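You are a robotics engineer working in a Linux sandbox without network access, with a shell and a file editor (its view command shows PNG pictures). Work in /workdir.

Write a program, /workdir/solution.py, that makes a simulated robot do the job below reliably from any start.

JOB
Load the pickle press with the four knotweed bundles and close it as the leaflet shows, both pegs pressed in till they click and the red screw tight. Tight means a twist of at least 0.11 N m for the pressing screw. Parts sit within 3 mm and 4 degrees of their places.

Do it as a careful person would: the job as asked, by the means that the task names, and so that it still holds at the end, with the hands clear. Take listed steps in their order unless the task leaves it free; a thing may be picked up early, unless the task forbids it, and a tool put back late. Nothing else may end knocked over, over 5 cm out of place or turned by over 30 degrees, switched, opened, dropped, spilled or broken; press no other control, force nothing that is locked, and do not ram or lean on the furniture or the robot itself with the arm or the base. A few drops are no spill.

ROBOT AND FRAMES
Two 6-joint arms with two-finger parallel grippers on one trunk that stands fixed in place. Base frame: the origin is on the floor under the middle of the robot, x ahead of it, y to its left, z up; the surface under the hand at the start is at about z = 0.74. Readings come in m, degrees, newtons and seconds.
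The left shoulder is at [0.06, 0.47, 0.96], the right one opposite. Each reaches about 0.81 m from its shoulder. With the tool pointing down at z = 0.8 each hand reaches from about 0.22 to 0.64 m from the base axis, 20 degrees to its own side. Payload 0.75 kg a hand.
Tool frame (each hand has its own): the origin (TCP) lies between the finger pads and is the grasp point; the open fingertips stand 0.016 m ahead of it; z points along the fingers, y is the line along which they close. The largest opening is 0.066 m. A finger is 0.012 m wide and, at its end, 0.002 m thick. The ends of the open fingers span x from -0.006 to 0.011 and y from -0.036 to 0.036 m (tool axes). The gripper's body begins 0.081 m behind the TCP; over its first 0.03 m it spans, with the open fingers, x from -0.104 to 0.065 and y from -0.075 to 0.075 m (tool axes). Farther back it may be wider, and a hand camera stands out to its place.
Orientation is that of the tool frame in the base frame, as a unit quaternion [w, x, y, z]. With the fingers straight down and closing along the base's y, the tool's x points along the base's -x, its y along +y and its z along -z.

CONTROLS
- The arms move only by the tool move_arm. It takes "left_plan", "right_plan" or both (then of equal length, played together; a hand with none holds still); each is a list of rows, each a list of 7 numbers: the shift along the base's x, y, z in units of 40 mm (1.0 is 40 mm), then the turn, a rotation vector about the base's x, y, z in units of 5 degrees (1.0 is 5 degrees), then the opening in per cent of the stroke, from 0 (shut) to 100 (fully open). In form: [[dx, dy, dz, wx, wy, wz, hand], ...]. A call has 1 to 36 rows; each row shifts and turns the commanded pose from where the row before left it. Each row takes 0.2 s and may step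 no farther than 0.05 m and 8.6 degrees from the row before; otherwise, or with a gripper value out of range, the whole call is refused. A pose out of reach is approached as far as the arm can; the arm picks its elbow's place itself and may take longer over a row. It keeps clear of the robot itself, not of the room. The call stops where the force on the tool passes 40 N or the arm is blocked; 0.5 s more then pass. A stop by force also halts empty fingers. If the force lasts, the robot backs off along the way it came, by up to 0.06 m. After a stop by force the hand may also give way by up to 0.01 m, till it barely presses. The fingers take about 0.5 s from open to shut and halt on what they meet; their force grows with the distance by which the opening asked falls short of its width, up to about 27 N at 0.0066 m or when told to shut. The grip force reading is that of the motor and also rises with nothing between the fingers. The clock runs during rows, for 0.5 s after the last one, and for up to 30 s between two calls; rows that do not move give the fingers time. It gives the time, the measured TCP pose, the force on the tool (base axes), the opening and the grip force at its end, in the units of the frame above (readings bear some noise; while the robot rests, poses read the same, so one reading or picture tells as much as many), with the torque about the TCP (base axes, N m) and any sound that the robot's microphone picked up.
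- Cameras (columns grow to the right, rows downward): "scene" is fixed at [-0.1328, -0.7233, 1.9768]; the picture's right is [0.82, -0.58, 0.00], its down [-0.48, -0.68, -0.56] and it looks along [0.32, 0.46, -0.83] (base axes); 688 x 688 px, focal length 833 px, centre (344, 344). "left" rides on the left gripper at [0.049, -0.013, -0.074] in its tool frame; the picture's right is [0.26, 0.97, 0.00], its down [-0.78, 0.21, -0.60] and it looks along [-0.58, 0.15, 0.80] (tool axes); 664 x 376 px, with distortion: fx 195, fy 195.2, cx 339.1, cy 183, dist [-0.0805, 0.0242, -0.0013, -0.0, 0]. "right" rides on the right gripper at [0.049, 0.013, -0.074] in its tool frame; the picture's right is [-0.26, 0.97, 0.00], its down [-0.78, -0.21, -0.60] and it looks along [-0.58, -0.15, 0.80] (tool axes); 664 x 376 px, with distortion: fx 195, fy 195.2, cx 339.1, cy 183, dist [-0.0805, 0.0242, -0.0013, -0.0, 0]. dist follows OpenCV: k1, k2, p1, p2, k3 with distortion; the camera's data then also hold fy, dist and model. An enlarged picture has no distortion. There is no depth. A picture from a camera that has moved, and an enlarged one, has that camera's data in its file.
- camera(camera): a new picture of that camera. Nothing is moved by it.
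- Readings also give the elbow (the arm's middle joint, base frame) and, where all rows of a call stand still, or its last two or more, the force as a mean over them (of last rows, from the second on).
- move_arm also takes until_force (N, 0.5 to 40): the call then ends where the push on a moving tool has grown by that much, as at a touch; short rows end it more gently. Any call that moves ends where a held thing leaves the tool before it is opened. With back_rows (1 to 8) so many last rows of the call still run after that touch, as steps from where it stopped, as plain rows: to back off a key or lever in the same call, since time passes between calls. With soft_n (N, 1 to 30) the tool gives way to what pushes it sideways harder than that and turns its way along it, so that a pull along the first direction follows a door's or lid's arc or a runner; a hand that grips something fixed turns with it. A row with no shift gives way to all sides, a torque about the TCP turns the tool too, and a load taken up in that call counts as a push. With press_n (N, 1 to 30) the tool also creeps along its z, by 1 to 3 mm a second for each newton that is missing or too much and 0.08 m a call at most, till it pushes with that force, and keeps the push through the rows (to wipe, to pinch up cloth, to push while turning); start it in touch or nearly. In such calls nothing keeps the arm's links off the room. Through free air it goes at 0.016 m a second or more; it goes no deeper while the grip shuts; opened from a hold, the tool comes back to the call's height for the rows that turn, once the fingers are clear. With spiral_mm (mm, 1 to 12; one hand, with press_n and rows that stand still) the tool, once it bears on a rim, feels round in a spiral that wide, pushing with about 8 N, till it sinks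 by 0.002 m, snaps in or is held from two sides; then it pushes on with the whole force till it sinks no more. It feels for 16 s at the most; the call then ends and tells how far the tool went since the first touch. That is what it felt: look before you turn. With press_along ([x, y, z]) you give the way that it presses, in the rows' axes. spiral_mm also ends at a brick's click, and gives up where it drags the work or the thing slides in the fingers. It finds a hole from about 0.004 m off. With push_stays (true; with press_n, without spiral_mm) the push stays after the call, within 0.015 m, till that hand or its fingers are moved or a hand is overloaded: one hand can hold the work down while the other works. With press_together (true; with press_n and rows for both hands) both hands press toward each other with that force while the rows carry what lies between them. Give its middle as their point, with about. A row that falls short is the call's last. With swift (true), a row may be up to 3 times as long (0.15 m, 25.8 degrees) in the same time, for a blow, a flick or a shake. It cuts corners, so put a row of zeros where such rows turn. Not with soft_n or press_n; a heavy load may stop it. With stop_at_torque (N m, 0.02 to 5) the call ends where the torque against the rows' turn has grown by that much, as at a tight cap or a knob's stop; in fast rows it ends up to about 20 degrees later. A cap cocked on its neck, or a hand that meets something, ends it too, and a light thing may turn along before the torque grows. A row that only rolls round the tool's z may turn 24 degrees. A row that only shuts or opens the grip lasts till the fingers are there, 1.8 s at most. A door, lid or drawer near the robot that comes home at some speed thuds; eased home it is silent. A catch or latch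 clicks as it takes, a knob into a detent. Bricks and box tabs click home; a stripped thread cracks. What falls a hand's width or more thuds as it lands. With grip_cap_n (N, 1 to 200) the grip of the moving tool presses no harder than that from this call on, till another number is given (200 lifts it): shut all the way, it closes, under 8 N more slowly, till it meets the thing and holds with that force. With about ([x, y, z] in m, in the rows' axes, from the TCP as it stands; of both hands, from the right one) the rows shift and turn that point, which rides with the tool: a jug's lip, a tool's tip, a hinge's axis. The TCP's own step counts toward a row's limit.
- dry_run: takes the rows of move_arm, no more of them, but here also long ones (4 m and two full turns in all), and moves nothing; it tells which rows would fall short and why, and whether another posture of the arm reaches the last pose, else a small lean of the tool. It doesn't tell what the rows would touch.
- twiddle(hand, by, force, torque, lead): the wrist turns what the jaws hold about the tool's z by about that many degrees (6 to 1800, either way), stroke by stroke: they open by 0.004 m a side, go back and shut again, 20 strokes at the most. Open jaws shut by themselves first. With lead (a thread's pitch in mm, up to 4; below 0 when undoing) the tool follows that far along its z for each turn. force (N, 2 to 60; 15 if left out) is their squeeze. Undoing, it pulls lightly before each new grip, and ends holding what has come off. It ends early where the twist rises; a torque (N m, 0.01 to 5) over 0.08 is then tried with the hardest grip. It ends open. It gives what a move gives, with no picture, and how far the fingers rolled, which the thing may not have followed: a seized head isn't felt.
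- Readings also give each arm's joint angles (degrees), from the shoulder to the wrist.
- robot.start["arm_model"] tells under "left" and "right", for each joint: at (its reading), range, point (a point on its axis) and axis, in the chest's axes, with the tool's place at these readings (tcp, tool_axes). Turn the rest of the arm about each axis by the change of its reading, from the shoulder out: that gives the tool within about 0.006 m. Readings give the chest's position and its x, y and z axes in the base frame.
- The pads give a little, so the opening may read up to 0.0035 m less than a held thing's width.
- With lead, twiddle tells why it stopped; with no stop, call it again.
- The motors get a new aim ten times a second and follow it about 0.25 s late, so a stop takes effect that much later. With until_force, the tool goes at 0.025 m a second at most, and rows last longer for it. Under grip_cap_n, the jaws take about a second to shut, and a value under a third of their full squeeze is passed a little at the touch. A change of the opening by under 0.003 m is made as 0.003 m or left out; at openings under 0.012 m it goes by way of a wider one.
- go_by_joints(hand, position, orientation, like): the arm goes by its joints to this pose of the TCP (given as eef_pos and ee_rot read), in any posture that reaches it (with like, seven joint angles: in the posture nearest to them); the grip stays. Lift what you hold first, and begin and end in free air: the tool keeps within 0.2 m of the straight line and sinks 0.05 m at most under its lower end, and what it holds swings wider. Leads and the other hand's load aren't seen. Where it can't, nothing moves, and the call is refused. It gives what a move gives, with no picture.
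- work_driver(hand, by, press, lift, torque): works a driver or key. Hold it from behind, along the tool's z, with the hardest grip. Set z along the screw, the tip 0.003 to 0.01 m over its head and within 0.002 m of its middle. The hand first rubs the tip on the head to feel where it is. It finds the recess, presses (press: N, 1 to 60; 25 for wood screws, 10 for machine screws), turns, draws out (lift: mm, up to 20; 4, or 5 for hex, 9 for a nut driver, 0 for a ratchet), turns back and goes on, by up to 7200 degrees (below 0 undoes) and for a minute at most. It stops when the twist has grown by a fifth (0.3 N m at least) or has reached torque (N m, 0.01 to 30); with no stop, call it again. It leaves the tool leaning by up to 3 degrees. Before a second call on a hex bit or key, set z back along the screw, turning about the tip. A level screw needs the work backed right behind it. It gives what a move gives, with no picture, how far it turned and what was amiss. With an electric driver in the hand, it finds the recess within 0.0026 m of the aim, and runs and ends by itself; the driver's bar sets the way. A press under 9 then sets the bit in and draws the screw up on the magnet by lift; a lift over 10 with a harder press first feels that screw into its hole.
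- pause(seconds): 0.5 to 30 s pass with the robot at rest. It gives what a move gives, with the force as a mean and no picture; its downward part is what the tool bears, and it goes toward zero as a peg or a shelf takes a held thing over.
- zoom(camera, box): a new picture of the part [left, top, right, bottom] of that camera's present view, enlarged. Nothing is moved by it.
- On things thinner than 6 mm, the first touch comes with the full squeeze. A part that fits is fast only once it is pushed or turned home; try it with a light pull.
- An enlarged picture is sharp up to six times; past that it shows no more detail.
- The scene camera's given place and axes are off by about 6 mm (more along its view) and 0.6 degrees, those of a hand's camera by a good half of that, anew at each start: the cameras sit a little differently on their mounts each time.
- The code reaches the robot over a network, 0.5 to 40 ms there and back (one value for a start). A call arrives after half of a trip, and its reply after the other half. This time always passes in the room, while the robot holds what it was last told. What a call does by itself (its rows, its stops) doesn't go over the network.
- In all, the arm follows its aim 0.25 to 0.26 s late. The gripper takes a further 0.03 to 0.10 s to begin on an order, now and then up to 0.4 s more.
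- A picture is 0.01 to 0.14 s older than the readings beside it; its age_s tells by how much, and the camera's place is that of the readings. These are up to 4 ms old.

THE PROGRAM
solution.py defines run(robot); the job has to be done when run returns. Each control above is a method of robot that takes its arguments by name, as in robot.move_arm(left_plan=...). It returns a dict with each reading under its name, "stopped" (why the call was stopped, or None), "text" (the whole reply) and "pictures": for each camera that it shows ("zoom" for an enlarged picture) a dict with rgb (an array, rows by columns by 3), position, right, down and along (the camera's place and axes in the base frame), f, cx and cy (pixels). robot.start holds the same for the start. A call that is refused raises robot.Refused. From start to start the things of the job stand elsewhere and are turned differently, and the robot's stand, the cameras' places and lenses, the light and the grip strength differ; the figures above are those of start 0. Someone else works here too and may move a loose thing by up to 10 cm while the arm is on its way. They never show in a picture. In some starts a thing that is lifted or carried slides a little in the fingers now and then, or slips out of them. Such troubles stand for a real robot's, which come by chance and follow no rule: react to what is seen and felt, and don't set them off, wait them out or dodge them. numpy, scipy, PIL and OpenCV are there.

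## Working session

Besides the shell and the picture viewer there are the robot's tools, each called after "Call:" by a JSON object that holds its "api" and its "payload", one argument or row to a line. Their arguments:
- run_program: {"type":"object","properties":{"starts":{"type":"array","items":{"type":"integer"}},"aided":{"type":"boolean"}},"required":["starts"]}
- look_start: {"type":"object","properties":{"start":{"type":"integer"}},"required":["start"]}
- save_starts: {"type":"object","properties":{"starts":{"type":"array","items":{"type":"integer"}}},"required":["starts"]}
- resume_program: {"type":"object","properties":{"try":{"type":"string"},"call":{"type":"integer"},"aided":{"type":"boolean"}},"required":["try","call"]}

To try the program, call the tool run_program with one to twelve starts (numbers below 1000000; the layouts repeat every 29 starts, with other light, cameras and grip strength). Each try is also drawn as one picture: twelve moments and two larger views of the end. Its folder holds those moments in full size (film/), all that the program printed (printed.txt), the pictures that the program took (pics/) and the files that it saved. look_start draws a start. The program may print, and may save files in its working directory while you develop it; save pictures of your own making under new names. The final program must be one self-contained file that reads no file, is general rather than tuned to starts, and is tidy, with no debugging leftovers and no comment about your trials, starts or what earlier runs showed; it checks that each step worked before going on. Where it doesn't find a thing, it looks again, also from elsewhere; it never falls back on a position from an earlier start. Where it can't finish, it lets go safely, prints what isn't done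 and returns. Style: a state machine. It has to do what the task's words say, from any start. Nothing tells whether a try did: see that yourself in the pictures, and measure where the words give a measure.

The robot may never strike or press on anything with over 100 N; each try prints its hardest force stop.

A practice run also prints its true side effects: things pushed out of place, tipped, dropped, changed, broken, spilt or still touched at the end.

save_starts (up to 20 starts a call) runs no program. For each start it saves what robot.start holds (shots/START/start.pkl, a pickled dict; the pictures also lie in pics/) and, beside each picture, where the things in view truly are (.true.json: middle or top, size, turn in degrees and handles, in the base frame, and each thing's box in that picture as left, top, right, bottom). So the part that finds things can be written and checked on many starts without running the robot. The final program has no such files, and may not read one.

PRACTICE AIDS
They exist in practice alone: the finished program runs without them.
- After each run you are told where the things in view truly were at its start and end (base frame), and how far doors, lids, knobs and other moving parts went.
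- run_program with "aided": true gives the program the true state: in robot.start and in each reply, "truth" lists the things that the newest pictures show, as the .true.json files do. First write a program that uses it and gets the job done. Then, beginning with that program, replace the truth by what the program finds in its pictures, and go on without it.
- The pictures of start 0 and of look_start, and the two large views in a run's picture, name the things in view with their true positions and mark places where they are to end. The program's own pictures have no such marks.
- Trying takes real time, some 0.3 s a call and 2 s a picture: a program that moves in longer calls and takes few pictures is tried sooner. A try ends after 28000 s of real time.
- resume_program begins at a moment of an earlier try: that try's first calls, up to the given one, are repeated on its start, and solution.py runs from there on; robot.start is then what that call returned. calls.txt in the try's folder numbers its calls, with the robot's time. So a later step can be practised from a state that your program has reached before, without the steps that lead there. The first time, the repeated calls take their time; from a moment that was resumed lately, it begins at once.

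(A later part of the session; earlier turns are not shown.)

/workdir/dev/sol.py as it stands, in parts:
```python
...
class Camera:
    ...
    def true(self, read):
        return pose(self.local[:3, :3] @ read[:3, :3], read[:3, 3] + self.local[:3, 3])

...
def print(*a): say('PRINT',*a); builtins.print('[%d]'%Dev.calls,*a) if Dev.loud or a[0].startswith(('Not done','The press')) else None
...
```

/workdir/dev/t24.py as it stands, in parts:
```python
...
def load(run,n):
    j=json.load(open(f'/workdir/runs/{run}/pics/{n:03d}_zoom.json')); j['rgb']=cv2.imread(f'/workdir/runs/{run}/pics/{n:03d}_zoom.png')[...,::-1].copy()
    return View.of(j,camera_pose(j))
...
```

```bash
cd /workdir; awk '$2>900 && $2<1290' runs/069_start114/calls.txt | awk '{printf "%s:%s:%s ", $1,$2,substr($4,1,2)} END{print ""}'; cat > solution.py <<'EOF'
def run(robot):
    s = robot.start
    print("heard:", s.get("heard"), "| stopped:", s.get("stopped"))
    print(s["text"][-500:])
    for cam in ("left", "right", "scene"):
        for t in robot.camera(camera=cam).get("truth", []):
            if "peg" in t["name"]:
                print(cam, t)
EOF
```

```text
698:900.6:mo 699:900.6:zo 700:901.1:zo 701:902.7:mo 702:920.2:mo 703:921.0:go 704:921.0:zo 705:921.1:zo 706:922.4:mo 707:924.6:mo 708:924.6:zo 709:924.7:zo 710:931.9:mo 711:933.0:mo 712:941.0:mo 713:944.1:mo 714:944.1:zo 715:944.1:zo 716:945.5:mo 717:947.7:mo 718:947.7:zo 719:948.0:zo 720:948.1:zo 721:948.1:zo 722:948.2:zo 723:948.2:zo 724:948.2:zo 725:948.8:zo 726:949.0:zo 727:949.1:zo 728:949.2:zo 729:949.4:zo 730:952.2:mo 731:954.6:mo 732:954.7:zo 733:954.7:zo 734:955.9:mo 735:958.1:mo 736:958.1:zo 737:960.1:mo 738:962.0:mo 739:963.5:mo 740:965.0:mo 741:965.0:zo 742:966.2:mo 743:968.0:mo 744:968.0:zo 745:971.8:mo 746:971.8:zo 747:977.0:mo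 748:977.7:go 749:981.1:mo 750:986.6:mo 751:986.6:zo 752:986.7:zo 753:986.7:zo 754:986.7:zo 755:986.7:zo 756:990.5:zo 757:993.4:mo 758:997.5:mo 759:997.5:zo 760:997.6:zo 761:999.0:mo 762:1001.1:mo 763:1001.1:zo 764:1003.1:mo 765:1004.6:mo 766:1006.1:mo 767:1006.1:zo 768:1007.3:mo 769:1009.0:mo 770:1009.0:zo 771:1013.8:mo 772:1013.8:zo 773:1021.4:mo 774:1021.4:zo 775:1022.6:mo 776:1024.6:mo 777:1024.6:zo 778:1024.6:zo 779:1024.7:zo 780:1024.8:zo 781:1024.8:zo 782:1024.9:zo 783:1026.9:mo 784:1029.0:mo 785:1031.2:mo 786:1031.2:zo 787:1031.2:zo 788:1031.3:zo 789:1031.3:zo 790:1033.5:mo 791:1035.7:mo 792:1037.8:mo 793:1039.9:mo 794:1039.9:zo 795:1040.0:zo 796:1040.0:zo 797:1040.1:zo 798:1042.3:mo 799:1042.3:zo 800:1042.3:zo 801:1042.4:zo 802:1042.5:zo 803:1044.0:mo 804:1045.6:mo 805:1047.1:mo 806:1048.6:mo 807:1051.1:mo 808:1053.7:mo 809:1056.4:mo 810:1057.1:go 811:1058.2:mo 812:1060.4:mo 813:1060.4:zo 814:1060.5:zo 815:1060.6:zo 816:1060.7:zo 817:1060.8:zo 818:1068.8:mo 819:1070.0:mo 820:1077.7:mo 821:1077.7:zo 822:1077.8:zo 823:1079.0:mo 824:1081.1:mo 825:1081.1:zo 826:1083.1:mo 827:1084.6:mo 828:1086.2:mo 829:1086.2:zo 830:1087.5:mo 831:1089.3:mo 832:1089.3:zo 833:1093.7:mo 834:1093.7:zo 835:1095.7:mo 836:1095.7:zo 837:1097.3:mo 838:1098.8:mo 839:1100.3:mo 840:1101.9:mo 841:1103.4:mo 842:1104.7:mo 843:1106.8:mo 844:1109.0:mo 845:1116.9:mo 846:1117.6:mo 847:1117.6:zo 848:1117.7:zo 849:1118.9:mo 850:1121.0:mo 851:1121.0:zo 852:1123.0:mo 853:1124.9:mo 854:1126.8:mo 855:1128.4:mo 856:1129.9:mo 857:1129.9:zo 858:1131.1:mo 859:1132.8:mo 860:1132.8:zo 861:1136.2:mo 862:1136.2:zo 863:1142.9:mo 864:1142.9:zo 865:1145.2:mo 866:1147.1:mo 867:1147.1:zo 868:1147.2:zo 869:1147.2:zo 870:1147.3:zo 871:1147.5:zo 872:1147.6:zo 873:1149.6:mo 874:1151.7:mo 875:1153.8:mo 876:1153.8:zo 877:1153.9:zo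 878:1154.0:zo 879:1154.0:zo 880:1154.1:zo 881:1156.3:mo 882:1158.4:mo 883:1158.4:zo 884:1158.6:zo 885:1158.6:zo 886:1158.7:zo 887:1160.9:mo 888:1163.0:mo 889:1163.0:zo 890:1163.1:zo 891:1163.1:zo 892:1163.4:zo 893:1165.4:mo 894:1167.5:mo 895:1167.5:zo 896:1167.6:zo 897:1167.7:zo 898:1167.8:zo 899:1167.9:zo 900:1169.4:mo 901:1171.0:mo 902:1172.5:mo 903:1174.0:mo 904:1176.5:mo 905:1179.0:mo 906:1181.6:mo 907:1182.3:go 908:1183.4:mo 909:1185.3:mo 910:1185.3:zo 911:1185.5:zo 912:1185.6:zo 913:1185.7:zo 914:1185.7:zo 915:1189.1:mo 916:1190.2:mo 917:1197.4:mo 918:1197.4:zo 919:1197.8:zo 920:1199.6:mo 921:1201.7:mo 922:1201.7:zo 923:1204.2:mo 924:1206.1:mo 925:1207.6:mo 926:1209.1:mo 927:1209.1:zo 928:1211.2:mo 929:1213.0:mo 930:1213.0:zo 931:1216.5:mo 932:1216.5:zo 933:1224.8:mo 934:1224.8:zo 935:1227.4:mo 936:1229.3:mo 937:1231.5:mo 938:1231.5:zo 939:1231.6:zo 940:1231.6:zo 941:1231.7:zo 942:1231.8:zo 943:1234.0:mo 944:1236.1:mo 945:1238.2:mo 946:1238.2:zo 947:1238.3:zo 948:1238.4:zo 949:1238.5:zo 950:1240.0:mo 951:1241.6:mo 952:1243.1:mo 953:1244.6:mo 954:1246.1:mo 955:1247.7:mo 956:1249.2:mo 957:1250.7:mo 958:1251.4:go 959:1252.5:mo 960:1254.7:mo 961:1254.7:zo 962:1254.8:zo 963:1254.9:zo 964:1255.0:zo 965:1260.2:mo 966:1261.2:mo 967:1267.5:mo 968:1267.5:zo 969:1269.1:mo 970:1269.2:zo 971:1269.3:zo 972:1271.5:mo 973:1273.8:mo 974:1275.5:mo 975:1276.7:mo 976:1284.4:mo 977:1285.1:go 978:1286.2:mo 979:1287.0:go 980:1287.0:zo 981:1287.1:zo 
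```

Call:
{"api": "resume_program", "payload": {
  "try": "069_start113",
  "call": 971,
  "aided": true
}}

```text
start 113: the program ran to its end; ended at 1265 s after 3 calls; force stops 0; side effects: pickle peg1 is still touched; picture: runs/070_start113/film.png
truly, at the start (base frame, m): pickle press tub middle [0.403, 0.098, 0.773], turned 1.0 degrees; drain grid middle [0.388, 0.262, 0.761], turned -37.0 degrees; knotweed bundle middle [0.338, 0.438, 0.762], turned 2.0 degrees; knotweed bundle middle [0.392, 0.443, 0.762], turned -2.0 degrees; knotweed bundle middle [0.446, 0.439, 0.762], turned 1.0 degrees; knotweed bundle middle [0.552, 0.509, 0.754], turned 37.0 degrees; pressing plate middle [0.388, -0.089, 0.758], turned -1.0 degrees; pickle press lid middle [0.386, -0.209, 0.761], turned -1.0 degrees; locking peg middle [0.562, -0.251, 0.75], turned 54.0 degrees; locking peg middle [0.614, -0.155, 0.75], turned 168.0 degrees; pressing screw middle [0.421, -0.432, 0.753], turned -166.0 degrees; pickle press board middle [0.386, -0.193, 0.754], turned -91.0 degrees; knotweed bundle board middle [0.419, 0.378, 0.744], turned -90.0 degrees; pickle press leaflet middle [0.681, 0.106, 0.873], turned -95.0 degrees
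truly, at the end (base frame, m): pickle press tub middle [0.348, 0.061, 0.773], turned -2.0 degrees; drain grid middle [0.348, 0.062, 0.757], turned -2.0 degrees; knotweed bundle middle [0.406, 0.058, 0.762], turned 179.0 degrees; knotweed bundle middle [0.287, 0.063, 0.762], turned -1.0 degrees; pressing plate middle [0.348, 0.062, 0.786], turned -2.0 degrees; pickle press lid middle [0.348, 0.061, 0.813], turned -2.0 degrees; locking peg middle [0.444, 0.058, 0.811], turned -91.0 degrees; locking peg middle [0.251, 0.065, 0.812], turned -162.0 degrees; pressing screw middle [0.421, -0.432, 0.753], turned -166.0 degrees; pickle press board middle [0.386, -0.193, 0.754], turned -91.0 degrees; knotweed bundle board middle [0.419, 0.378, 0.744], turned -90.0 degrees; pickle press leaflet middle [0.681, 0.106, 0.873], turned -95.0 degrees
heard: snap | stopped: None
 [0.148, 0.2958, 1.196]
right_eef_pos: [0.0906, -0.2433, 1.0006]
right_ee_rot: [-0.001, -0.642, 0.767, -0.001]
right_ft_force: [-0.8, 1.3, 0.0]
right_moment: [0.02, 0.03, -0.02]
right_width: 0.0334
right_grasp_force: 0.0
right_joint angles: [82.4, -23.5, 0.0, 124.8, 0.0, 78.9, 2.4]
right_elbow: [0.0511, -0.5342, 1.2588]
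left joints allow a turn about the tool's z of: [290.0, -50.0]
chest position: [-0.0002, -0.0, 0.9601]
chest axes: [[1.0, 0.0, 0.0], [0.0, 1.0, 0.0], [0.0, 0.0, 1.0]]
heard: snap
left {'name': 'locking peg', 'centre': [0.444, 0.058, 0.811], 'size': [0.02, 0.02, 0.031], 'yaw': -91.0, 'tilt': 1, 'foot_top_z': [0.795, 0.827]}
left {'name': 'locking peg', 'centre': [0.251, 0.065, 0.812], 'size': [0.02, 0.02, 0.031], 'yaw': -162.0, 'tilt': 5, 'foot_top_z': [0.795, 0.828]}
right {'name': 'locking peg', 'centre': [0.444, 0.058, 0.811], 'size': [0.02, 0.02, 0.031], 'yaw': -91.0, 'tilt': 1, 'foot_top_z': [0.795, 0.827]}
right {'name': 'locking peg', 'centre': [0.251, 0.065, 0.812], 'size': [0.02, 0.02, 0.031], 'yaw': -162.0, 'tilt': 5, 'foot_top_z': [0.795, 0.828]}
scene {'name': 'locking peg', 'centre': [0.444, 0.058, 0.811], 'size': [0.02, 0.02, 0.031], 'yaw': -91.0, 'tilt': 1, 'foot_top_z': [0.795, 0.827]}
scene {'name': 'locking peg', 'centre': [0.251, 0.065, 0.812], 'size': [0.02, 0.02, 0.031], 'yaw': -162.0, 'tilt': 5, 'foot_top_z': [0.795, 0.828]}
```

```bash
cd /workdir; cat dev/hook.py | head -150; cat dev/sum.sh; cat > solution.py <<'EOF'
def run(robot):
    seen = {}
    for cam in ("left", "right", "scene"):
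        for t in robot.camera(camera=cam).get("truth", []):
            seen[t["name"], tuple(t["centre"])] = t
    for t in seen.values():
        if "board" not in t["name"] and "leaflet" not in t["name"]:
            print(t["name"], t["centre"], "yaw", t["yaw"], "tilt", t.get("tilt"), t["foot_top_z"])
EOF
```

```text
"""development logging: wraps robot and some methods; exec'd in the solution's namespace"""
import os, time, pickle, builtins
np.set_printoptions(precision=2,suppress=True,linewidth=170)
class Dev:
    truth={}; keys=set(); n=0; calls=0; clock=0; log=None; keep=True; t0=time.time()
def say(*a):
    if Dev.log is None: Dev.log=open('dev.txt','w')
    builtins.print('[%d %.0f]'%(Dev.calls,Dev.clock),*a,file=Dev.log,flush=True)
KIND={'pickle press tub':TUB,'drain grid':GRID,'pressing plate':PLATE,'pickle press lid':LID,'knotweed bundle':BUNDLE,'locking peg':PEG,'pressing screw':SCREW,'knotweed bundle board':BUNDLE_BOARD,'pickle press board':PRESS_BOARD,'pickle press leaflet':LEAFLET}
def truth_pose(t):
    sh=KIND[t['name']]; R=spin(UP,t['yaw'])
    if t['tilt']>45 and sh is not BUNDLE: R=R@spin(X,t['tilt'])
    T=moved(R,np.array(t['centre']))
    if sh is BUNDLE or (sh is PEG and t['tilt']>45): return T
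    if sh is PEG: return T@shift(z=8)
    if sh is SCREW: return T@shift(z=15.5)
    return T@shift(z=-t['size'][2]*500)
def versus(shape,at):
    shape=TUB if shape is LIDDED_TUB else shape
    c=[truth_pose(t) for t in Dev.truth.get(shape,[])]
    if not c: return ''
    T=min(c,key=lambda T:norm(T[:3,3]-at[:3,3])); p=at@shift(z=-8) if shape is PEG and T[2,2]>.99 and at[2,2]<.5 else at
    return 'err %s yaw %.1f'%(((p[:3,3]-T[:3,3])*1000).round(1),(yaw_of(at)-yaw_of(T)+90)%180-90)
class Spy:
    def __init__(s,r): s.r=r; s.start=r.start; s.Refused=r.Refused; s.take(r.start)
    def take(s,r):
        Dev.clock=r.get('clock',Dev.clock); new={}
        for t in r.get('truth') or []:
            if t['name'] in KIND: new.setdefault(KIND[t['name']],[]).append(t)
        for k,v in new.items():
            old=[o for o in Dev.truth.get(k,[]) if all(norm(np.subtract(o['centre'],t['centre']))>.015 for t in v)]
            Dev.truth[k]=(v+old)[:{BUNDLE:4,PEG:2}.get(k,1)]
        if r.get('stopped'): say('STOP',r['stopped'])
        if 'out of reach' in r.get('text',''): say('REACH',[l for l in r['text'].split('\n') if 'out of reach' in l][0][-150:])
        for k in r:
            if k not in Dev.keys and not any(x in k for x in ('times','allow','mean force','stopped in')): Dev.keys.add(k); Dev.calls and say('KEY',k,str(r[k])[:200])
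        for l in r.get('text','').split('\n'):
            if any(x in l.lower() for x in ('sound','click','thud','crack','micro','hear')): say('SOUND',l[:200])
        return r
    def __getattr__(s,n):
        def f(**k):
            r=getattr(s.r,n)(**k); Dev.calls+=1; return s.take(r)
        return f
def snap(view,items,tag):
    im=view.rgb[...,::-1].copy()
    im[(view.hidden>0)&((np.add.outer(np.arange(im.shape[0]),np.arange(im.shape[1]))%12)==0)]=(160,60,0)
    for sh,T,col in items:
        P,n,hole=view.outline(sh,T,4)
        for x,y in np.round(view.pixels(P)).astype(int): im[y:y+2,x:x+1]=col
    os.makedirs('v',exist_ok=True); cv2.imwrite('v/%04d_%s.jpg'%(Dev.calls,tag.replace(' ','_')),im,[1,88])
def wrap_method(cls,name,after):
    old=getattr(cls,name)
    def new(self,*a,**k):
        r=old(self,*a,**k); after(self,r,*a,**k); return r
    setattr(cls,name,new)
def _m(self,fit,camera,thing,expected,prior,span,swing,*a,**k):
    Dev.lastfit,Dev.lastexp,Dev.lastprior=fit,expected,prior
    if fit is None: return say(' measure',camera.name,thing.name,'not in view')
    say(' measure %s %s span %.0f/%.0f match %.2f mk %.2f shown %.2f surp %.1f'%(camera.name,thing.name,span*1000,swing,fit.match,fit.marked,fit.shown,fit.surprise),(fit.twist*np.r_[[1000]*3,[57.3]*3]).round(1),versus(thing.shape,fit.pose))
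    if Dev.keep and not thing.known: snap(fit.view,[(thing.shape,expected,(0,200,255)),(thing.shape,fit.pose,(0,0,255))],camera.name+'_'+thing.name)
wrap_method(Eyes,'measure',_m)
def dump(name,v,shape,**k):
    os.makedirs('o',exist_ok=True)
    pickle.dump(dict(png=cv2.imencode('.png',v.rgb)[1],hidden=np.packbits(v.hidden),focal=v.focal,centre=v.centre,camera=v.camera,blockers=v.blockers,shape=[n for n,x in _SH.items() if x is shape][0],exp=Dev.lastexp,prior=Dev.lastprior,truth=Dev.truth.get(TUB if shape is LIDDED_TUB else shape),**k),open('o/%04d_%s.pkl'%(Dev.calls,name.replace(' ','_')),'wb'))
def _cf(s,r,cam,t,at):
    say('examine',t.name,'%.2f'%r[0],at[:3,3].round(3))
    if Dev.lastfit is not None and Dev.lastfit.match>.5: dump('c_%s_%s'%(cam.name,t.name),Dev.lastfit.view,t.shape,found=Dev.lastfit.pose,result=r[0])
wrap_method(Eyes,'examine',_cf)
wrap_method(Eyes,'adopt',lambda s,r,c,t,*a: say('FOUND',c.name,t.name,t.pose[:3,3].round(3),versus(t.shape,t.pose)))
_cands=Eyes.candidates; Eyes.candidates=lambda s,*a: _cands(*a)
wrap_method(Eyes,'candidates',lambda s,r,*a: say('cands',np.array([x[0] for x in r[:8]]),'t %.0f'%(time.time()-Dev.t0)))
wrap_method(Hand,'calibrate',lambda s,r: say('calib',s.name,r,s.mount[:3,3]*1000))
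_SH={n:v for n,v in list(globals().items()) if isinstance(v,Shape)}
def checkpoint(obj,tag):
    class P(pickle.Pickler):
        def persistent_id(s,o):
            if isinstance(o,Spy): return 'robot'
            if isinstance(o,Shape): return [n for n,v in _SH.items() if v is o][0]
    with open('ck_%s_%d.pkl'%(tag,Dev.calls),'wb') as f: P(f).dump((obj,Dev.calls,Dev.truth))
def restore(robot,path):
    class U(pickle.Unpickler):
        def persistent_load(s,p): return robot if p=='robot' else _SH[p]
    obj,Dev.calls,Dev.truth=U(open(path,'rb')).load(); obj[0].eyes.__dict__.setdefault('let_downs',[]); return obj
def rel(tub,t):
    T=inverse(tub.pose)@t.pose
    return '%s yaw %.1f tilt %.1f'%((T[:3,3]*1000).round(1),(yaw_of(T)+90)%180-90,angle_between(T[:3,2],UP))
def _tw(a,b): return (twist_to(a,b)*np.r_[[1000]*3,[57.3]*3]).round(1)
wrap_method(Arm,'grip',lambda s,r,o: say('grip',s.side,'%.1f -> %.1f'%(o*1000,r*1000),s.reply[s.side+'_grasp_force']))
wrap_method(Worker,'line',lambda s,r,h,t: say('line',h.name,h.pose[:3,3].round(4)*1000,'lag',(h.arm.lag()*1000).round(1),'F',h.arm.reply[h.name+'_ft_force'],'w %.1f'%(h.arm.width*1000)))
wrap_method(Worker,'settle',lambda s,r,h,*a,**k: say('settle',h.name,'lag',(h.arm.lag()*1000).round(1),'trim',h.arm.trim.round(1)))
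wrap_method(Worker,'travel',lambda s,r,h,t: say('travel',h.name,t[:3,3].round(3),'q',h.arm.posture.round(),'bias',_tw(np.eye(4),h.local)))
wrap_method(Worker,'take',lambda s,r,p,t,*a: say('TOOK',t.name,p.hand.name,'yaw lean roll',*ylr(p.grasp,t.shape),'cost %.1f'%p.cost))
wrap_method(Worker,'see_load',lambda s,r,c,h: say('inhand',c.name,r,_tw(inverse(h.grasp.tool),h.load.local)))
def photo(w,name,at,r=.12,tag='photo'):
    cam=w.scene if name=='scene' else [h for h in w.hands if h.name==name][0]
    b=cam.box_around(at+block(1000*r,1000*r,500*r))
    if b is not None: snap(cam.view(b),[],tag)
def all_things():
    return [Thing(n,s) for n,s in [('leaflet',LEAFLET),('bboard',BUNDLE_BOARD),('pboard',PRESS_BOARD),('tub',TUB),('lid',LID),('grid',GRID),('plate',PLATE),('screw',SCREW)]+[('bundle%d'%i,BUNDLE) for i in range(4)]+[('peg%d'%i,PEG) for i in range(2)]]

_absorb=Map.absorb
def _ab(s,fit,*a): Dev.absorbed=fit; _absorb(s,fit,*a)
Map.absorb=_ab
def _pp(self,r,h,t,p):
    f=Dev.absorbed
    if not r: return say(' pinpoint',h.name,'failed')
    say(' pinpoint %s match %.2f surp %.1f'%(h.name,f.match,f.surprise),(f.twist*np.r_[[1000]*3,[57.3]*3]).round(1))
    if Dev.keep: snap(f.view,[(t.shape,f.pose,(0,0,255))],h.name+'_pin')
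wrap_method(Eyes,'pinpoint',_pp)

def _obs(self,r,cam,t,**k):
    if Dev.lastfit is None: return
    f=Dev.absorbed if r else Dev.lastfit
    if f is not Dev.lastfit: say('  refit %s match %.2f surp %.1f'%(t.name,f.match,f.surprise),(f.twist*np.r_[[1000]*3,[57.3]*3]).round(1),versus(t.shape,f.pose))
    if not r: say('  UNSEEN',cam.name,t.name)
    if Dev.keep: snap(f.view,[(t.shape,Dev.lastexp,(0,200,255)),(t.shape,f.pose,(0,0,255))],cam.name+'_'+t.name+('' if r else '_BAD'))
    if not r or f is not Dev.lastfit or f.match<t.shape.fair-.05:
        dump(cam.name+'_'+t.name,f.view,t.shape,tool=t.carrier.pose if isinstance(t.carrier,Hand) else None)
wrap_method(Eyes,'observe',_obs)
def true_rel(job,t):
    """truth of the nearest such thing in the true tub's frame"""
    if not Dev.truth.get(TUB) or not Dev.truth.get(t.shape): return ''
    tub=truth_pose(Dev.truth[TUB][0]); tub=tub if tub[:3,0]@job.tub.pose[:3,0]>0 else tub@spin(UP,180)
    me=job.in_tub(t); c=min(Dev.truth[t.shape],key=lambda x:norm((inverse(tub)@truth_pose(x))[:3,3]-me[:3,3])); T=inverse(tub)@truth_pose(c)
    return 'TRUE %s yaw %.0f tilt %s'%((T[:3,3]*1000).round(1),(yaw_of(T)+90)%180-90,c['tilt'])
wrap_method(PressJob,'sight',lambda s,r,h,*a: say('SIGHT',h.load.name,rel(s.tub,h.load),true_rel(s,h.load)))
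wrap_method(PressJob,'post_watcher',lambda s,r,h,t: say('WATCHER',r and r.name))
wrap_method(PressJob,'efforts',lambda s,r,sites: say('EFFORTS',r[0].round(1),r.min().round(1),sites[r.argmin()][:2,3].round(3),yaw_of(sites[r.argmin()]).round(),'now',sites[0][:2,3].round(3),yaw_of(sites[0]).round(),len(r)))
wrap_method(PressJob,'stand_in_hole',lambda s,r,t,*a: say('STANDS',r,t.name,rel(s.tub,t),true_rel(s,t)))
wrap_method(PressJob,'push_till_click',lambda s,r,*a: say('CLICK',r))
wrap_method(Arm,'push',lambda s,r,at,f: say('push',f[-1].round(),'F',s.reply[s.side+'_ft_force'],'off',((s.tool[:3,3]-at[:3,3])*1000).round(1),'z %.1f'%(s.tool[2,3]*1000)))
wrap_method(Arm,'twist',lambda s,r,*a: say('TWIST',r,s.posture.round(),'M',s.reply[s.side+'_moment'],'F',s.reply[s.side+'_ft_force']))
wrap_method(Arm,'feel',lambda s,r,*a: say('FEEL',s.trouble))
wrap_method(Worker,'lower',lambda s,r,*a,**k: say('lowered %.1f'%r))
wrap_method(PressJob,'lay',lambda s,r,h,w,g: say('LAID',(g[:3,3]*1000).round(1),'grasp',(h.grasp.tool[:3,3]*1000).round(1)))
wrap_method(Planner,'direct',lambda s,r,*a: say('direct %.1f'%r.cost))
wrap_method(Planner,'relay',lambda s,r,*a: say('relay %.1f'%r.cost))
wrap_method(PressJob,'sits',lambda s,r,t,*a: say('REVIEW',r,t.name,rel(s.tub,t),true_rel(s,t)))
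def all_true(job):
    if not Dev.truth.get(TUB) or not job.tub.known: return ''
    tub=truth_pose(Dev.truth[TUB][0]); tub=tub if tub[:3,0]@job.tub.pose[:3,0]>0 else tub@spin(UP,180); out=[]
    for sh,n in ((GRID,'G'),(BUNDLE,'B'),(PLATE,'P'),(LID,'L'),(PEG,'p'),(SCREW,'S')):
        for c in Dev.truth.get(sh,[]):
            T=inverse(tub)@truth_pose(c); p=T[:3,3]*1000
            if abs(p[0])<110 and abs(p[1])<55: out.append('%s(%.1f %.1f %.0f y%.0f t%s)'%(n,*p,(yaw_of(T)+90)%180-90,c['tilt']))
    return ' '.join(out)
wrap_method(PressJob,'sits',lambda s,r,t,*a: say('ALL',all_true(s)))
import builtins,traceback
def print(*a): say('PRINT',*a); builtins.print('[%d]'%Dev.calls,*a) if Dev.loud or a[0].startswith(('Not done','The press')) else None
Dev.loud=False; Dev.lastfit=None
#!/bin/bash
# usage: sum.sh 056 [width]
for d in /workdir/runs/$1_start*; do echo "== ${d##*/}"; grep -E 'PRINT|STOP|CRASH' $d/dev.txt | grep -v 'torque grew\|loaded and closed' | sed 's/PRINT Trying to [^:]*://; s/; the commanded pose.*//; s/STOP stopped in//' | cut -c1-${2:-110}; grep FINAL $d/dev.txt | grep -o '[GB]([^)]*)' | tr '\n' ' '; echo; done
```

Call:
{"api": "resume_program", "payload": {
  "try": "069_start113",
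  "call": 1096,
  "aided": true
}}

```text
start 113: the program ran to its end; ended at 1492 s after 3 calls; force stops 0; side effects: none; picture: runs/071_start113/film.png
truly, at the start (base frame, m): pickle press tub middle [0.403, 0.098, 0.773], turned 1.0 degrees; drain grid middle [0.388, 0.262, 0.761], turned -37.0 degrees; knotweed bundle middle [0.338, 0.438, 0.762], turned 2.0 degrees; knotweed bundle middle [0.392, 0.443, 0.762], turned -2.0 degrees; knotweed bundle middle [0.446, 0.439, 0.762], turned 1.0 degrees; knotweed bundle middle [0.552, 0.509, 0.754], turned 37.0 degrees; pressing plate middle [0.388, -0.089, 0.758], turned -1.0 degrees; pickle press lid middle [0.386, -0.209, 0.761], turned -1.0 degrees; locking peg middle [0.562, -0.251, 0.75], turned 54.0 degrees; locking peg middle [0.614, -0.155, 0.75], turned 168.0 degrees; pressing screw middle [0.421, -0.432, 0.753], turned -166.0 degrees; pickle press board middle [0.386, -0.193, 0.754], turned -91.0 degrees; knotweed bundle board middle [0.419, 0.378, 0.744], turned -90.0 degrees; pickle press leaflet middle [0.681, 0.106, 0.873], turned -95.0 degrees
truly, at the end (base frame, m): pickle press tub middle [0.348, 0.061, 0.773], turned -2.0 degrees; drain grid middle [0.348, 0.062, 0.757], turned -2.0 degrees; knotweed bundle middle [0.407, 0.058, 0.762], turned 179.0 degrees; knotweed bundle middle [0.288, 0.063, 0.762], turned -1.0 degrees; knotweed bundle middle [0.371, 0.062, 0.762], turned 179.0 degrees; knotweed bundle middle [0.325, 0.061, 0.762], turned 178.0 degrees; pressing plate middle [0.348, 0.061, 0.786], turned -2.0 degrees; pickle press lid middle [0.349, 0.061, 0.813], turned -2.0 degrees; locking peg middle [0.444, 0.058, 0.811], turned -91.0 degrees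; locking peg middle [0.252, 0.064, 0.812], turned -163.0 degrees; pressing screw middle [0.349, 0.061, 0.821], turned 118.0 degrees; pickle press board middle [0.386, -0.193, 0.754], turned -91.0 degrees
pickle press tub [0.348, 0.061, 0.773] yaw -2.0 tilt 0 [0.74, 0.806]
drain grid [0.348, 0.062, 0.757] yaw -2.0 tilt 0 [0.744, 0.77]
knotweed bundle [0.407, 0.058, 0.762] yaw 179.0 tilt 0 [0.748, 0.775]
knotweed bundle [0.288, 0.063, 0.762] yaw -1.0 tilt 0 [0.748, 0.775]
pressing plate [0.348, 0.061, 0.786] yaw -2.0 tilt 0 [0.775, 0.797]
pickle press lid [0.349, 0.061, 0.813] yaw -2.0 tilt 0 [0.8, 0.827]
locking peg [0.444, 0.058, 0.811] yaw -91.0 tilt 1 [0.795, 0.826]
locking peg [0.252, 0.064, 0.812] yaw -163.0 tilt 3 [0.796, 0.828]
pressing screw [0.349, 0.061, 0.821] yaw 118.0 tilt 0 [0.797, 0.846]
knotweed bundle [0.371, 0.062, 0.762] yaw 179.0 tilt 0 [0.748, 0.775]
knotweed bundle [0.325, 0.061, 0.762] yaw 178.0 tilt 57 [0.742, 0.782]
```

```bash
cd /workdir; for d in runs/06[0135]_start* runs/05[6-9]_start*; do echo -n "${d##*/} "; grep FINAL $d/dev.txt | grep -oE '[pSBL]\([^)]*\)' | sed -E 's/\(.* t/:/; s/\)//' | tr '\n' ' '; echo; done
```

```text
060_start16 B:0 B:0 B:0 B:57 
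061_start11 B:0 B:57 B:0 B:0 
061_start14 B:0 B:0 B:0 B:0 L:0 p:1 p:2 S:0 
061_start15 B:0 B:0 B:0 B:0 L:0 p:1 p:1 S:0 
061_start18 B:0 B:0 B:0 B:0 L:0 p:0 p:0 S:0 
061_start3 B:0 B:0 B:0 B:0 L:0 p:1 p:1 S:0 
061_start7 B:0 B:0 B:0 B:0 L:0 p:1 p:1 S:0 
061_start9 B:0 B:0 B:0 B:0 L:0 p:1 
063_start62 B:0 B:0 B:0 B:0 L:0 p:1 p:0 S:0 
063_start64 B:0 B:0 B:0 B:0 L:0 p:0 p:0 S:0 
063_start68 B:0 B:0 B:0 B:0 L:0 p:1 p:1 S:0 
063_start69 B:0 B:0 B:0 B:0 L:0 p:1 p:0 S:0 
063_start70 B:0 B:0 B:0 B:0 L:0 p:0 p:0 S:0 
063_start74 B:0 B:0 B:0 B:0 L:0 p:1 p:0 S:0 
063_start75 B:0 B:0 B:0 B:57 L:0 p:1 p:1 S:0 
063_start78 B:0 B:0 B:0 B:0 L:0 p:1 p:0 S:0 
063_start79 B:57 B:0 B:0 B:0 L:0 p:1 p:0 S:0 
063_start80 B:0 B:0 B:0 B:0 L:0 p:1 p:2 S:0 
065_start100 B:0 B:0 B:0 B:0 L:0 p:1 p:0 S:0 
065_start106 B:0 B:0 B:0 B:0 L:0 p:0 p:0 S:0 
065_start110 B:0 B:0 B:0 B:0 L:0 p:2 p:1 S:0 
065_start111 B:0 B:0 B:0 B:0 L:0 p:1 p:1 S:0 
065_start112 B:0 B:0 B:0 B:0 L:0 p:0 p:2 S:0 
065_start87 B:0 B:0 B:0 B:0 L:0 p:1 p:1 S:0 
065_start88 B:0 B:0 B:0 B:123 L:0 p:0 p:1 S:0 
065_start89 B:123 B:0 B:0 B:0 L:0 p:1 p:0 S:0 
065_start92 B:57 B:0 B:0 B:0 L:0 p:1 p:0 S:0 
065_start95 B:0 B:0 B:0 B:0 L:0 p:1 p:1 S:0 
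056_start0 B:0 B:0 B:0 B:0 L:0 p:0 p:1 S:0 
056_start19 B:0 B:0 B:0 B:0 
056_start21 B:0 B:0 B:0 B:0 L:0 p:1 p:0 S:0 
056_start24 B:0 B:0 B:0 B:0 
056_start25 B:0 B:0 B:0 B:0 L:0 p:5 p:1 
056_start26 B:0 B:0 B:0 B:57 L:0 p:2 p:1 S:0 
056_start27 B:0 
056_start28 B:0 B:0 B:0 B:0 L:0 p:1 p:2 S:0 
057_start1 B:0 B:0 B:0 B:123 L:0 p:2 
057_start16 B:0 B:0 B:0 B:0 L:0 p:0 p:1 S:0 
057_start19 B:0 B:0 B:0 B:0 L:0 p:1 p:1 S:0 
057_start2 B:123 B:0 B:0 B:0 L:0 p:0 p:3 S:0 
057_start24 B:0 B:0 B:0 B:0 L:0 p:3 p:2 S:0 
057_start25 B:0 B:0 B:0 B:0 L:0 p:3 p:1 S:0 
057_start27 B:57 B:0 B:0 B:0 L:0 p:0 p:0 S:0 
058_start1 B:0 B:0 B:0 B:123 L:0 p:2 p:0 S:0 
058_start13 B:0 B:0 B:0 B:0 L:0 p:1 p:0 S:0 
058_start16 B:0 B:0 B:0 B:57 L:0 p:0 p:0 S:0 
058_start19 B:0 B:0 B:0 B:0 L:0 p:0 p:1 S:0 
058_start24 B:0 B:0 B:0 B:0 L:0 p:1 p:0 S:0 
058_start5 B:0 B:0 B:0 B:0 L:0 p:1 p:0 S:0 
058_start8 B:0 B:0 B:0 B:0 L:0 p:1 p:0 S:0 
059_start16 B:0 B:0 B:0 B:57 
```

```bash
cd /workdir; grep -nE "^(PEG|BUNDLE|LID|TUB|SCREW|LUG|LIDDED_TUB) ?=" -A9 src/b_shapes.py | head -120; grep -n "BUNDLE" src/g_planner.py; grep -n "PEG" src/g_planner.py
```

```text
90:LUG = 96
91-
92-
93-def tub_walls(z):
94-    return [block(84, (50, 54), z), block(84, (-54, -50), z),
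95-            block((80, 84), 54, z), block((-84, -80), 54, z)]
96-
97-
98-def lugs(z):
99-    return [block((84, 108), 16, z), block((-108, -84), 16, z)]
--
131:TUB = Shape(WHITE, tub_walls((61, 66)) + lugs((52.5, 66)), [ring(4.75, 66, x) for x in (-LUG, LUG)],
132-            unseen=tub_walls((0, 61)) + [block(84, 54, (0, 4))], lit=tub_walls((65.9, 66)) + lugs((65.9, 66)))
133-GRID = Shape(WHITE, [block(78, 48, (0, 4)), block(6, 20, (4, 26))], marks=slots(),
134-             unseen=[block((40, 43), 45, (4, 12)), block((-43, -40), 45, (4, 12))],
135-             lit=[block(78, 48, (3.9, 4)), block(6, 20, (4, 26))])
136-PLATE = Shape(WHITE, [block(78, 48, (0, 4.5)), rod(14, (4.5, 21))], marks=knob_top(),
137-              lit=[block(78, 48, (4.4, 4.5)), rod(14, (4.5, 21))])
138:LID = Shape(GREEN, [block(84, 54, (5.5, 10)), block(108, 16, (5.5, 10)), rod(19, (10, 26))],
139-            [ring(5.1, 10, x) for x in (-LUG, LUG)] + [ring(8.2, 26)])
140-LID_SEAT = shift(z=60.5)
141:LIDDED_TUB = Shape(GREEN, [apply(LID_SEAT, piece) for piece in LID.solids],
142-                   [apply(LID_SEAT, hole) for hole in LID.holes], unseen=[block(84, 54, (0, 66))] + lugs((52.5, 66)))
143:BUNDLE = Shape([STALK, GREEN, 0.4 * WHITE], stalks(), marks=ties(), ink=GREEN, rest=shift(z=13.66),
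144-               grain=0.55, fair=0.75, ragged=0.045)
145:PEG = Shape([WHITE, GREEN, -0.4 * WHITE],
146-            [bevelled_rod(10.05, (-7.5, 7.5), 0.6), bevelled_rod(4.45, (-23.3, -6), 1.1)],
147-            rest=shift(z=10) @ spin(X, 90), period=360, grain=0.25, fair=0.75, glance=[3 * WHITE, -1.5 * WHITE])
148:SCREW = Shape(RED, [bevelled_rod(12.8, (-9, 9), 0.6), rounded((28, 7, 7.9), 3.8) + 0.6 * MM * UP,
149-                    bevelled_rod(7.2, (-39.6, -7), 1.3)],
150-              rest=shift(z=13) @ spin(X, 90), period=360, grain=0.4, fair=0.8)
151-BUNDLE_BOARD = Shape(WOOD, [block(125, 110, (0, 8))], grain=0.8, fair=0.8)
152-SOCKETS = ((-82, 9.5, 4.8, 23), (-26, 9.5, 4.8, 23), (57, 14, 8.3, 28))
153-PRESS_BOARD = Shape(WOOD, [block(160, 115, (0, 8))], [ring(bore, top, 123, y) for y, _, bore, top in SOCKETS],
154-                    period=360, unseen=[rod(radius, (8, top), 123, y) for y, radius, _, top in SOCKETS],
155-                    grain=0.8, fair=0.8)
156-BOARDS = (BUNDLE_BOARD, PRESS_BOARD)
157-LEAFLET = Shape(WHITE, [block(210, (0, 303), (-2, 0))], rest=spin(X, 61), period=360,
86:    BUNDLE: bundle_grasps(4, 8),
102:    BUNDLE: (far_grasps([(0, y, 0) for y in (-28, 0, 28)], 5, 29, 62, (90, -90), (-40, -20, 0, 20, 40))
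140:                found = (stalk_distance(at, points[close]) if shape is BUNDLE
62:    return [Grasp(spot, back, width, opening, yaw + flip, lean * way, roll, askew=askew, rest=PEG.rest,
87:    PEG: (lying_grasps((0, -1.5, 0), 4, 20, 33, -90, rolls=(-18, 0, 18), fitting=True)
104:    PEG: (lying_grasps((0, 0, 0), 4, 20, 40, -90, FAR_LEANS, askews=ASKEWS)
```

```bash
cd /workdir; python3 - <<'EOF'
import json,glob,collections
c=collections.Counter()
for f in glob.glob('shots/*/pics/*scene*.true.json'):
    d=json.load(open(f)); d=d if isinstance(d,list) else d.get('things',d)
    for t in d:
        if t['name']=='knotweed bundle': c[t['tilt'],tuple(t['size']),t['centre'][2]]+=1
for k in sorted(c): print(k,c[k])
print([t for t in d if t['name']=='knotweed bundle'][0])
EOF
grep -n "def stalks" -A14 src/b_shapes.py; grep -n "def ties" -A12 src/b_shapes.py; for d in runs/06[0135]_start* runs/05[678]_start*; do grep -E "t(57|123|5[0-9]|6[0-9]|12[0-9])\)" $d/dev.txt | head -1 | cut -c1-230 | sed "s|^|${d##*/} |"; done
```

```text
(0, (0.03, 0.088, 0.027), 0.754) 30
(0, (0.03, 0.088, 0.027), 0.762) 104
(6, (0.03, 0.088, 0.027), 0.758) 4
(7, (0.03, 0.088, 0.027), 0.759) 2
(8, (0.03, 0.088, 0.027), 0.759) 6
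(8, (0.03, 0.088, 0.027), 0.76) 4
(9, (0.03, 0.088, 0.027), 0.76) 1
(10, (0.03, 0.088, 0.027), 0.759) 1
(11, (0.03, 0.088, 0.027), 0.761) 2
(57, (0.03, 0.088, 0.027), 0.754) 2
(123, (0.03, 0.088, 0.027), 0.754) 4
{'name': 'knotweed bundle', 'centre': [0.396, 0.39, 0.762], 'size': [0.03, 0.088, 0.027], 'yaw': 5.0, 'tilt': 0, 'foot_top_z': [0.748, 0.775], 'box': [231, 211, 261, 247]}
102:def stalks():
103-    """Six stalks in a hexagon round a core, lying along y."""
104-    outer = [rod(4.93, (-43, 43), 10 * np.cos(a), 10 * np.sin(a), 12) for a in np.radians(range(0, 360, 60))]
105-    return [apply(spin(X, 90), piece) for piece in outer + [rod(9, (-41, 41), corners=6)]]
106-
107-
108-def ties():
109-    """Both edges of the two strings round a bundle."""
110-    faces = [turn(np.radians(degrees) * Y) for degrees in range(0, 360, 60)]
111-    return np.array([np.array([np.array([x, y + 1.5 * side, 14.2]) * MM, side * X, UP]) @ face
112-                     for face in faces for y in (-24, 24) for side in (-1, 1) for x in (-5.4, -1.8, 1.8, 5.4)])
113-
114-
115-def slots():
116-    """The edges of the grid's slots. Each counts only from the side from which it hides the wall under it."""
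108:def ties():
109-    """Both edges of the two strings round a bundle."""
110-    faces = [turn(np.radians(degrees) * Y) for degrees in range(0, 360, 60)]
111-    return np.array([np.array([np.array([x, y + 1.5 * side, 14.2]) * MM, side * X, UP]) @ face
112-                     for face in faces for y in (-24, 24) for side in (-1, 1) for x in (-5.4, -1.8, 1.8, 5.4)])
113-
114-
115-def slots():
116-    """The edges of the grid's slots. Each counts only from the side from which it hides the wall under it."""
117-    marks = []
118-    for x in (np.arange(-9, 9) + 0.5) * 8.39:
119-        for y, half in [(-30.5, 11.5), (30.5, 11.5)] + [(0, 13)] * int(abs(x) > 15):
120-            spots = [(side * X, (1.7 * side, along)) for side in (-1, 1) for along in (-5, 5)]
060_start16 [360 499] ALL G(2.2 -0.4 4 y0 t0) B(-59.5 -0.4 22 y1 t0) B(64.2 -1.3 22 y-1 t0) B(25.3 -0.6 22 y1 t0) B(-25.0 -0.3 22 y0 t57)
061_start11 [307 358] ALL G(-1.0 1.0 4 y0 t0) B(59.0 -1.0 22 y-1 t0) B(-60.0 0.0 22 y1 t57)
063_start75 [537 707] ALL G(-2.0 -1.1 4 y0 t0) B(60.0 1.1 22 y1 t0) B(-62.0 -1.2 22 y0 t0) B(23.1 -1.2 22 y1 t0) B(-26.0 -0.9 22 y-4 t57)
063_start79 [187 237] ALL G(0.0 0.0 4 y0 t0) B(64.0 -0.9 22 y0 t57)
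065_start88 [463 596] ALL G(-1.0 -1.0 4 y0 t0) B(62.0 0.9 22 y0 t0) B(-60.0 1.0 22 y-1 t0) B(23.0 -0.4 22 y0 t0) B(-22.0 -0.6 22 y0 t123)
065_start89 [318 378] ALL G(0.0 0.0 4 y0 t0) B(60.1 1.5 22 y3 t123)
065_start92 [505 678] ALL G(0.9 0.3 4 y0 t0) B(-54.4 1.4 22 y0 t57) B(59.8 1.5 22 y1 t0)
056_start26 [320 414] ALL G(-1.0 0.0 4 y0 t0) B(62.0 -0.1 22 y1 t0) B(-62.0 1.1 22 y1 t0) B(23.0 0.6 22 y0 t0) B(-23.0 0.4 22 y1 t57)
057_start1 [483 599] ALL G(-1.0 1.0 4 y0 t0) B(60.0 1.0 22 y0 t0) B(-59.0 1.0 22 y1 t0) B(23.0 -0.4 22 y1 t0) B(-23.0 0.4 22 y0 t123)
057_start2 [313 405] ALL G(-2.0 0.9 4 y0 t0) B(-59.1 0.9 22 y0 t123) B(62.1 -2.8 22 y0 t0)
057_start27 [272 354] ALL G(0.0 0.0 4 y0 t0) B(64.2 0.6 22 y0 t57)
058_start1 [531 696] ALL G(0.0 0.0 4 y0 t0) B(59.1 0.9 22 y1 t0) B(-59.0 0.1 22 y2 t0) B(24.0 -0.8 22 y1 t0) B(-22.0 -0.2 22 y1 t123)
058_start16 [355 486] ALL G(2.2 -0.4 4 y0 t0) B(-59.5 -0.4 22 y1 t0) B(64.2 -1.3 22 y-1 t0) B(25.3 -0.6 22 y1 t0) B(-25.0 -0.3 22 y0 t57)
```

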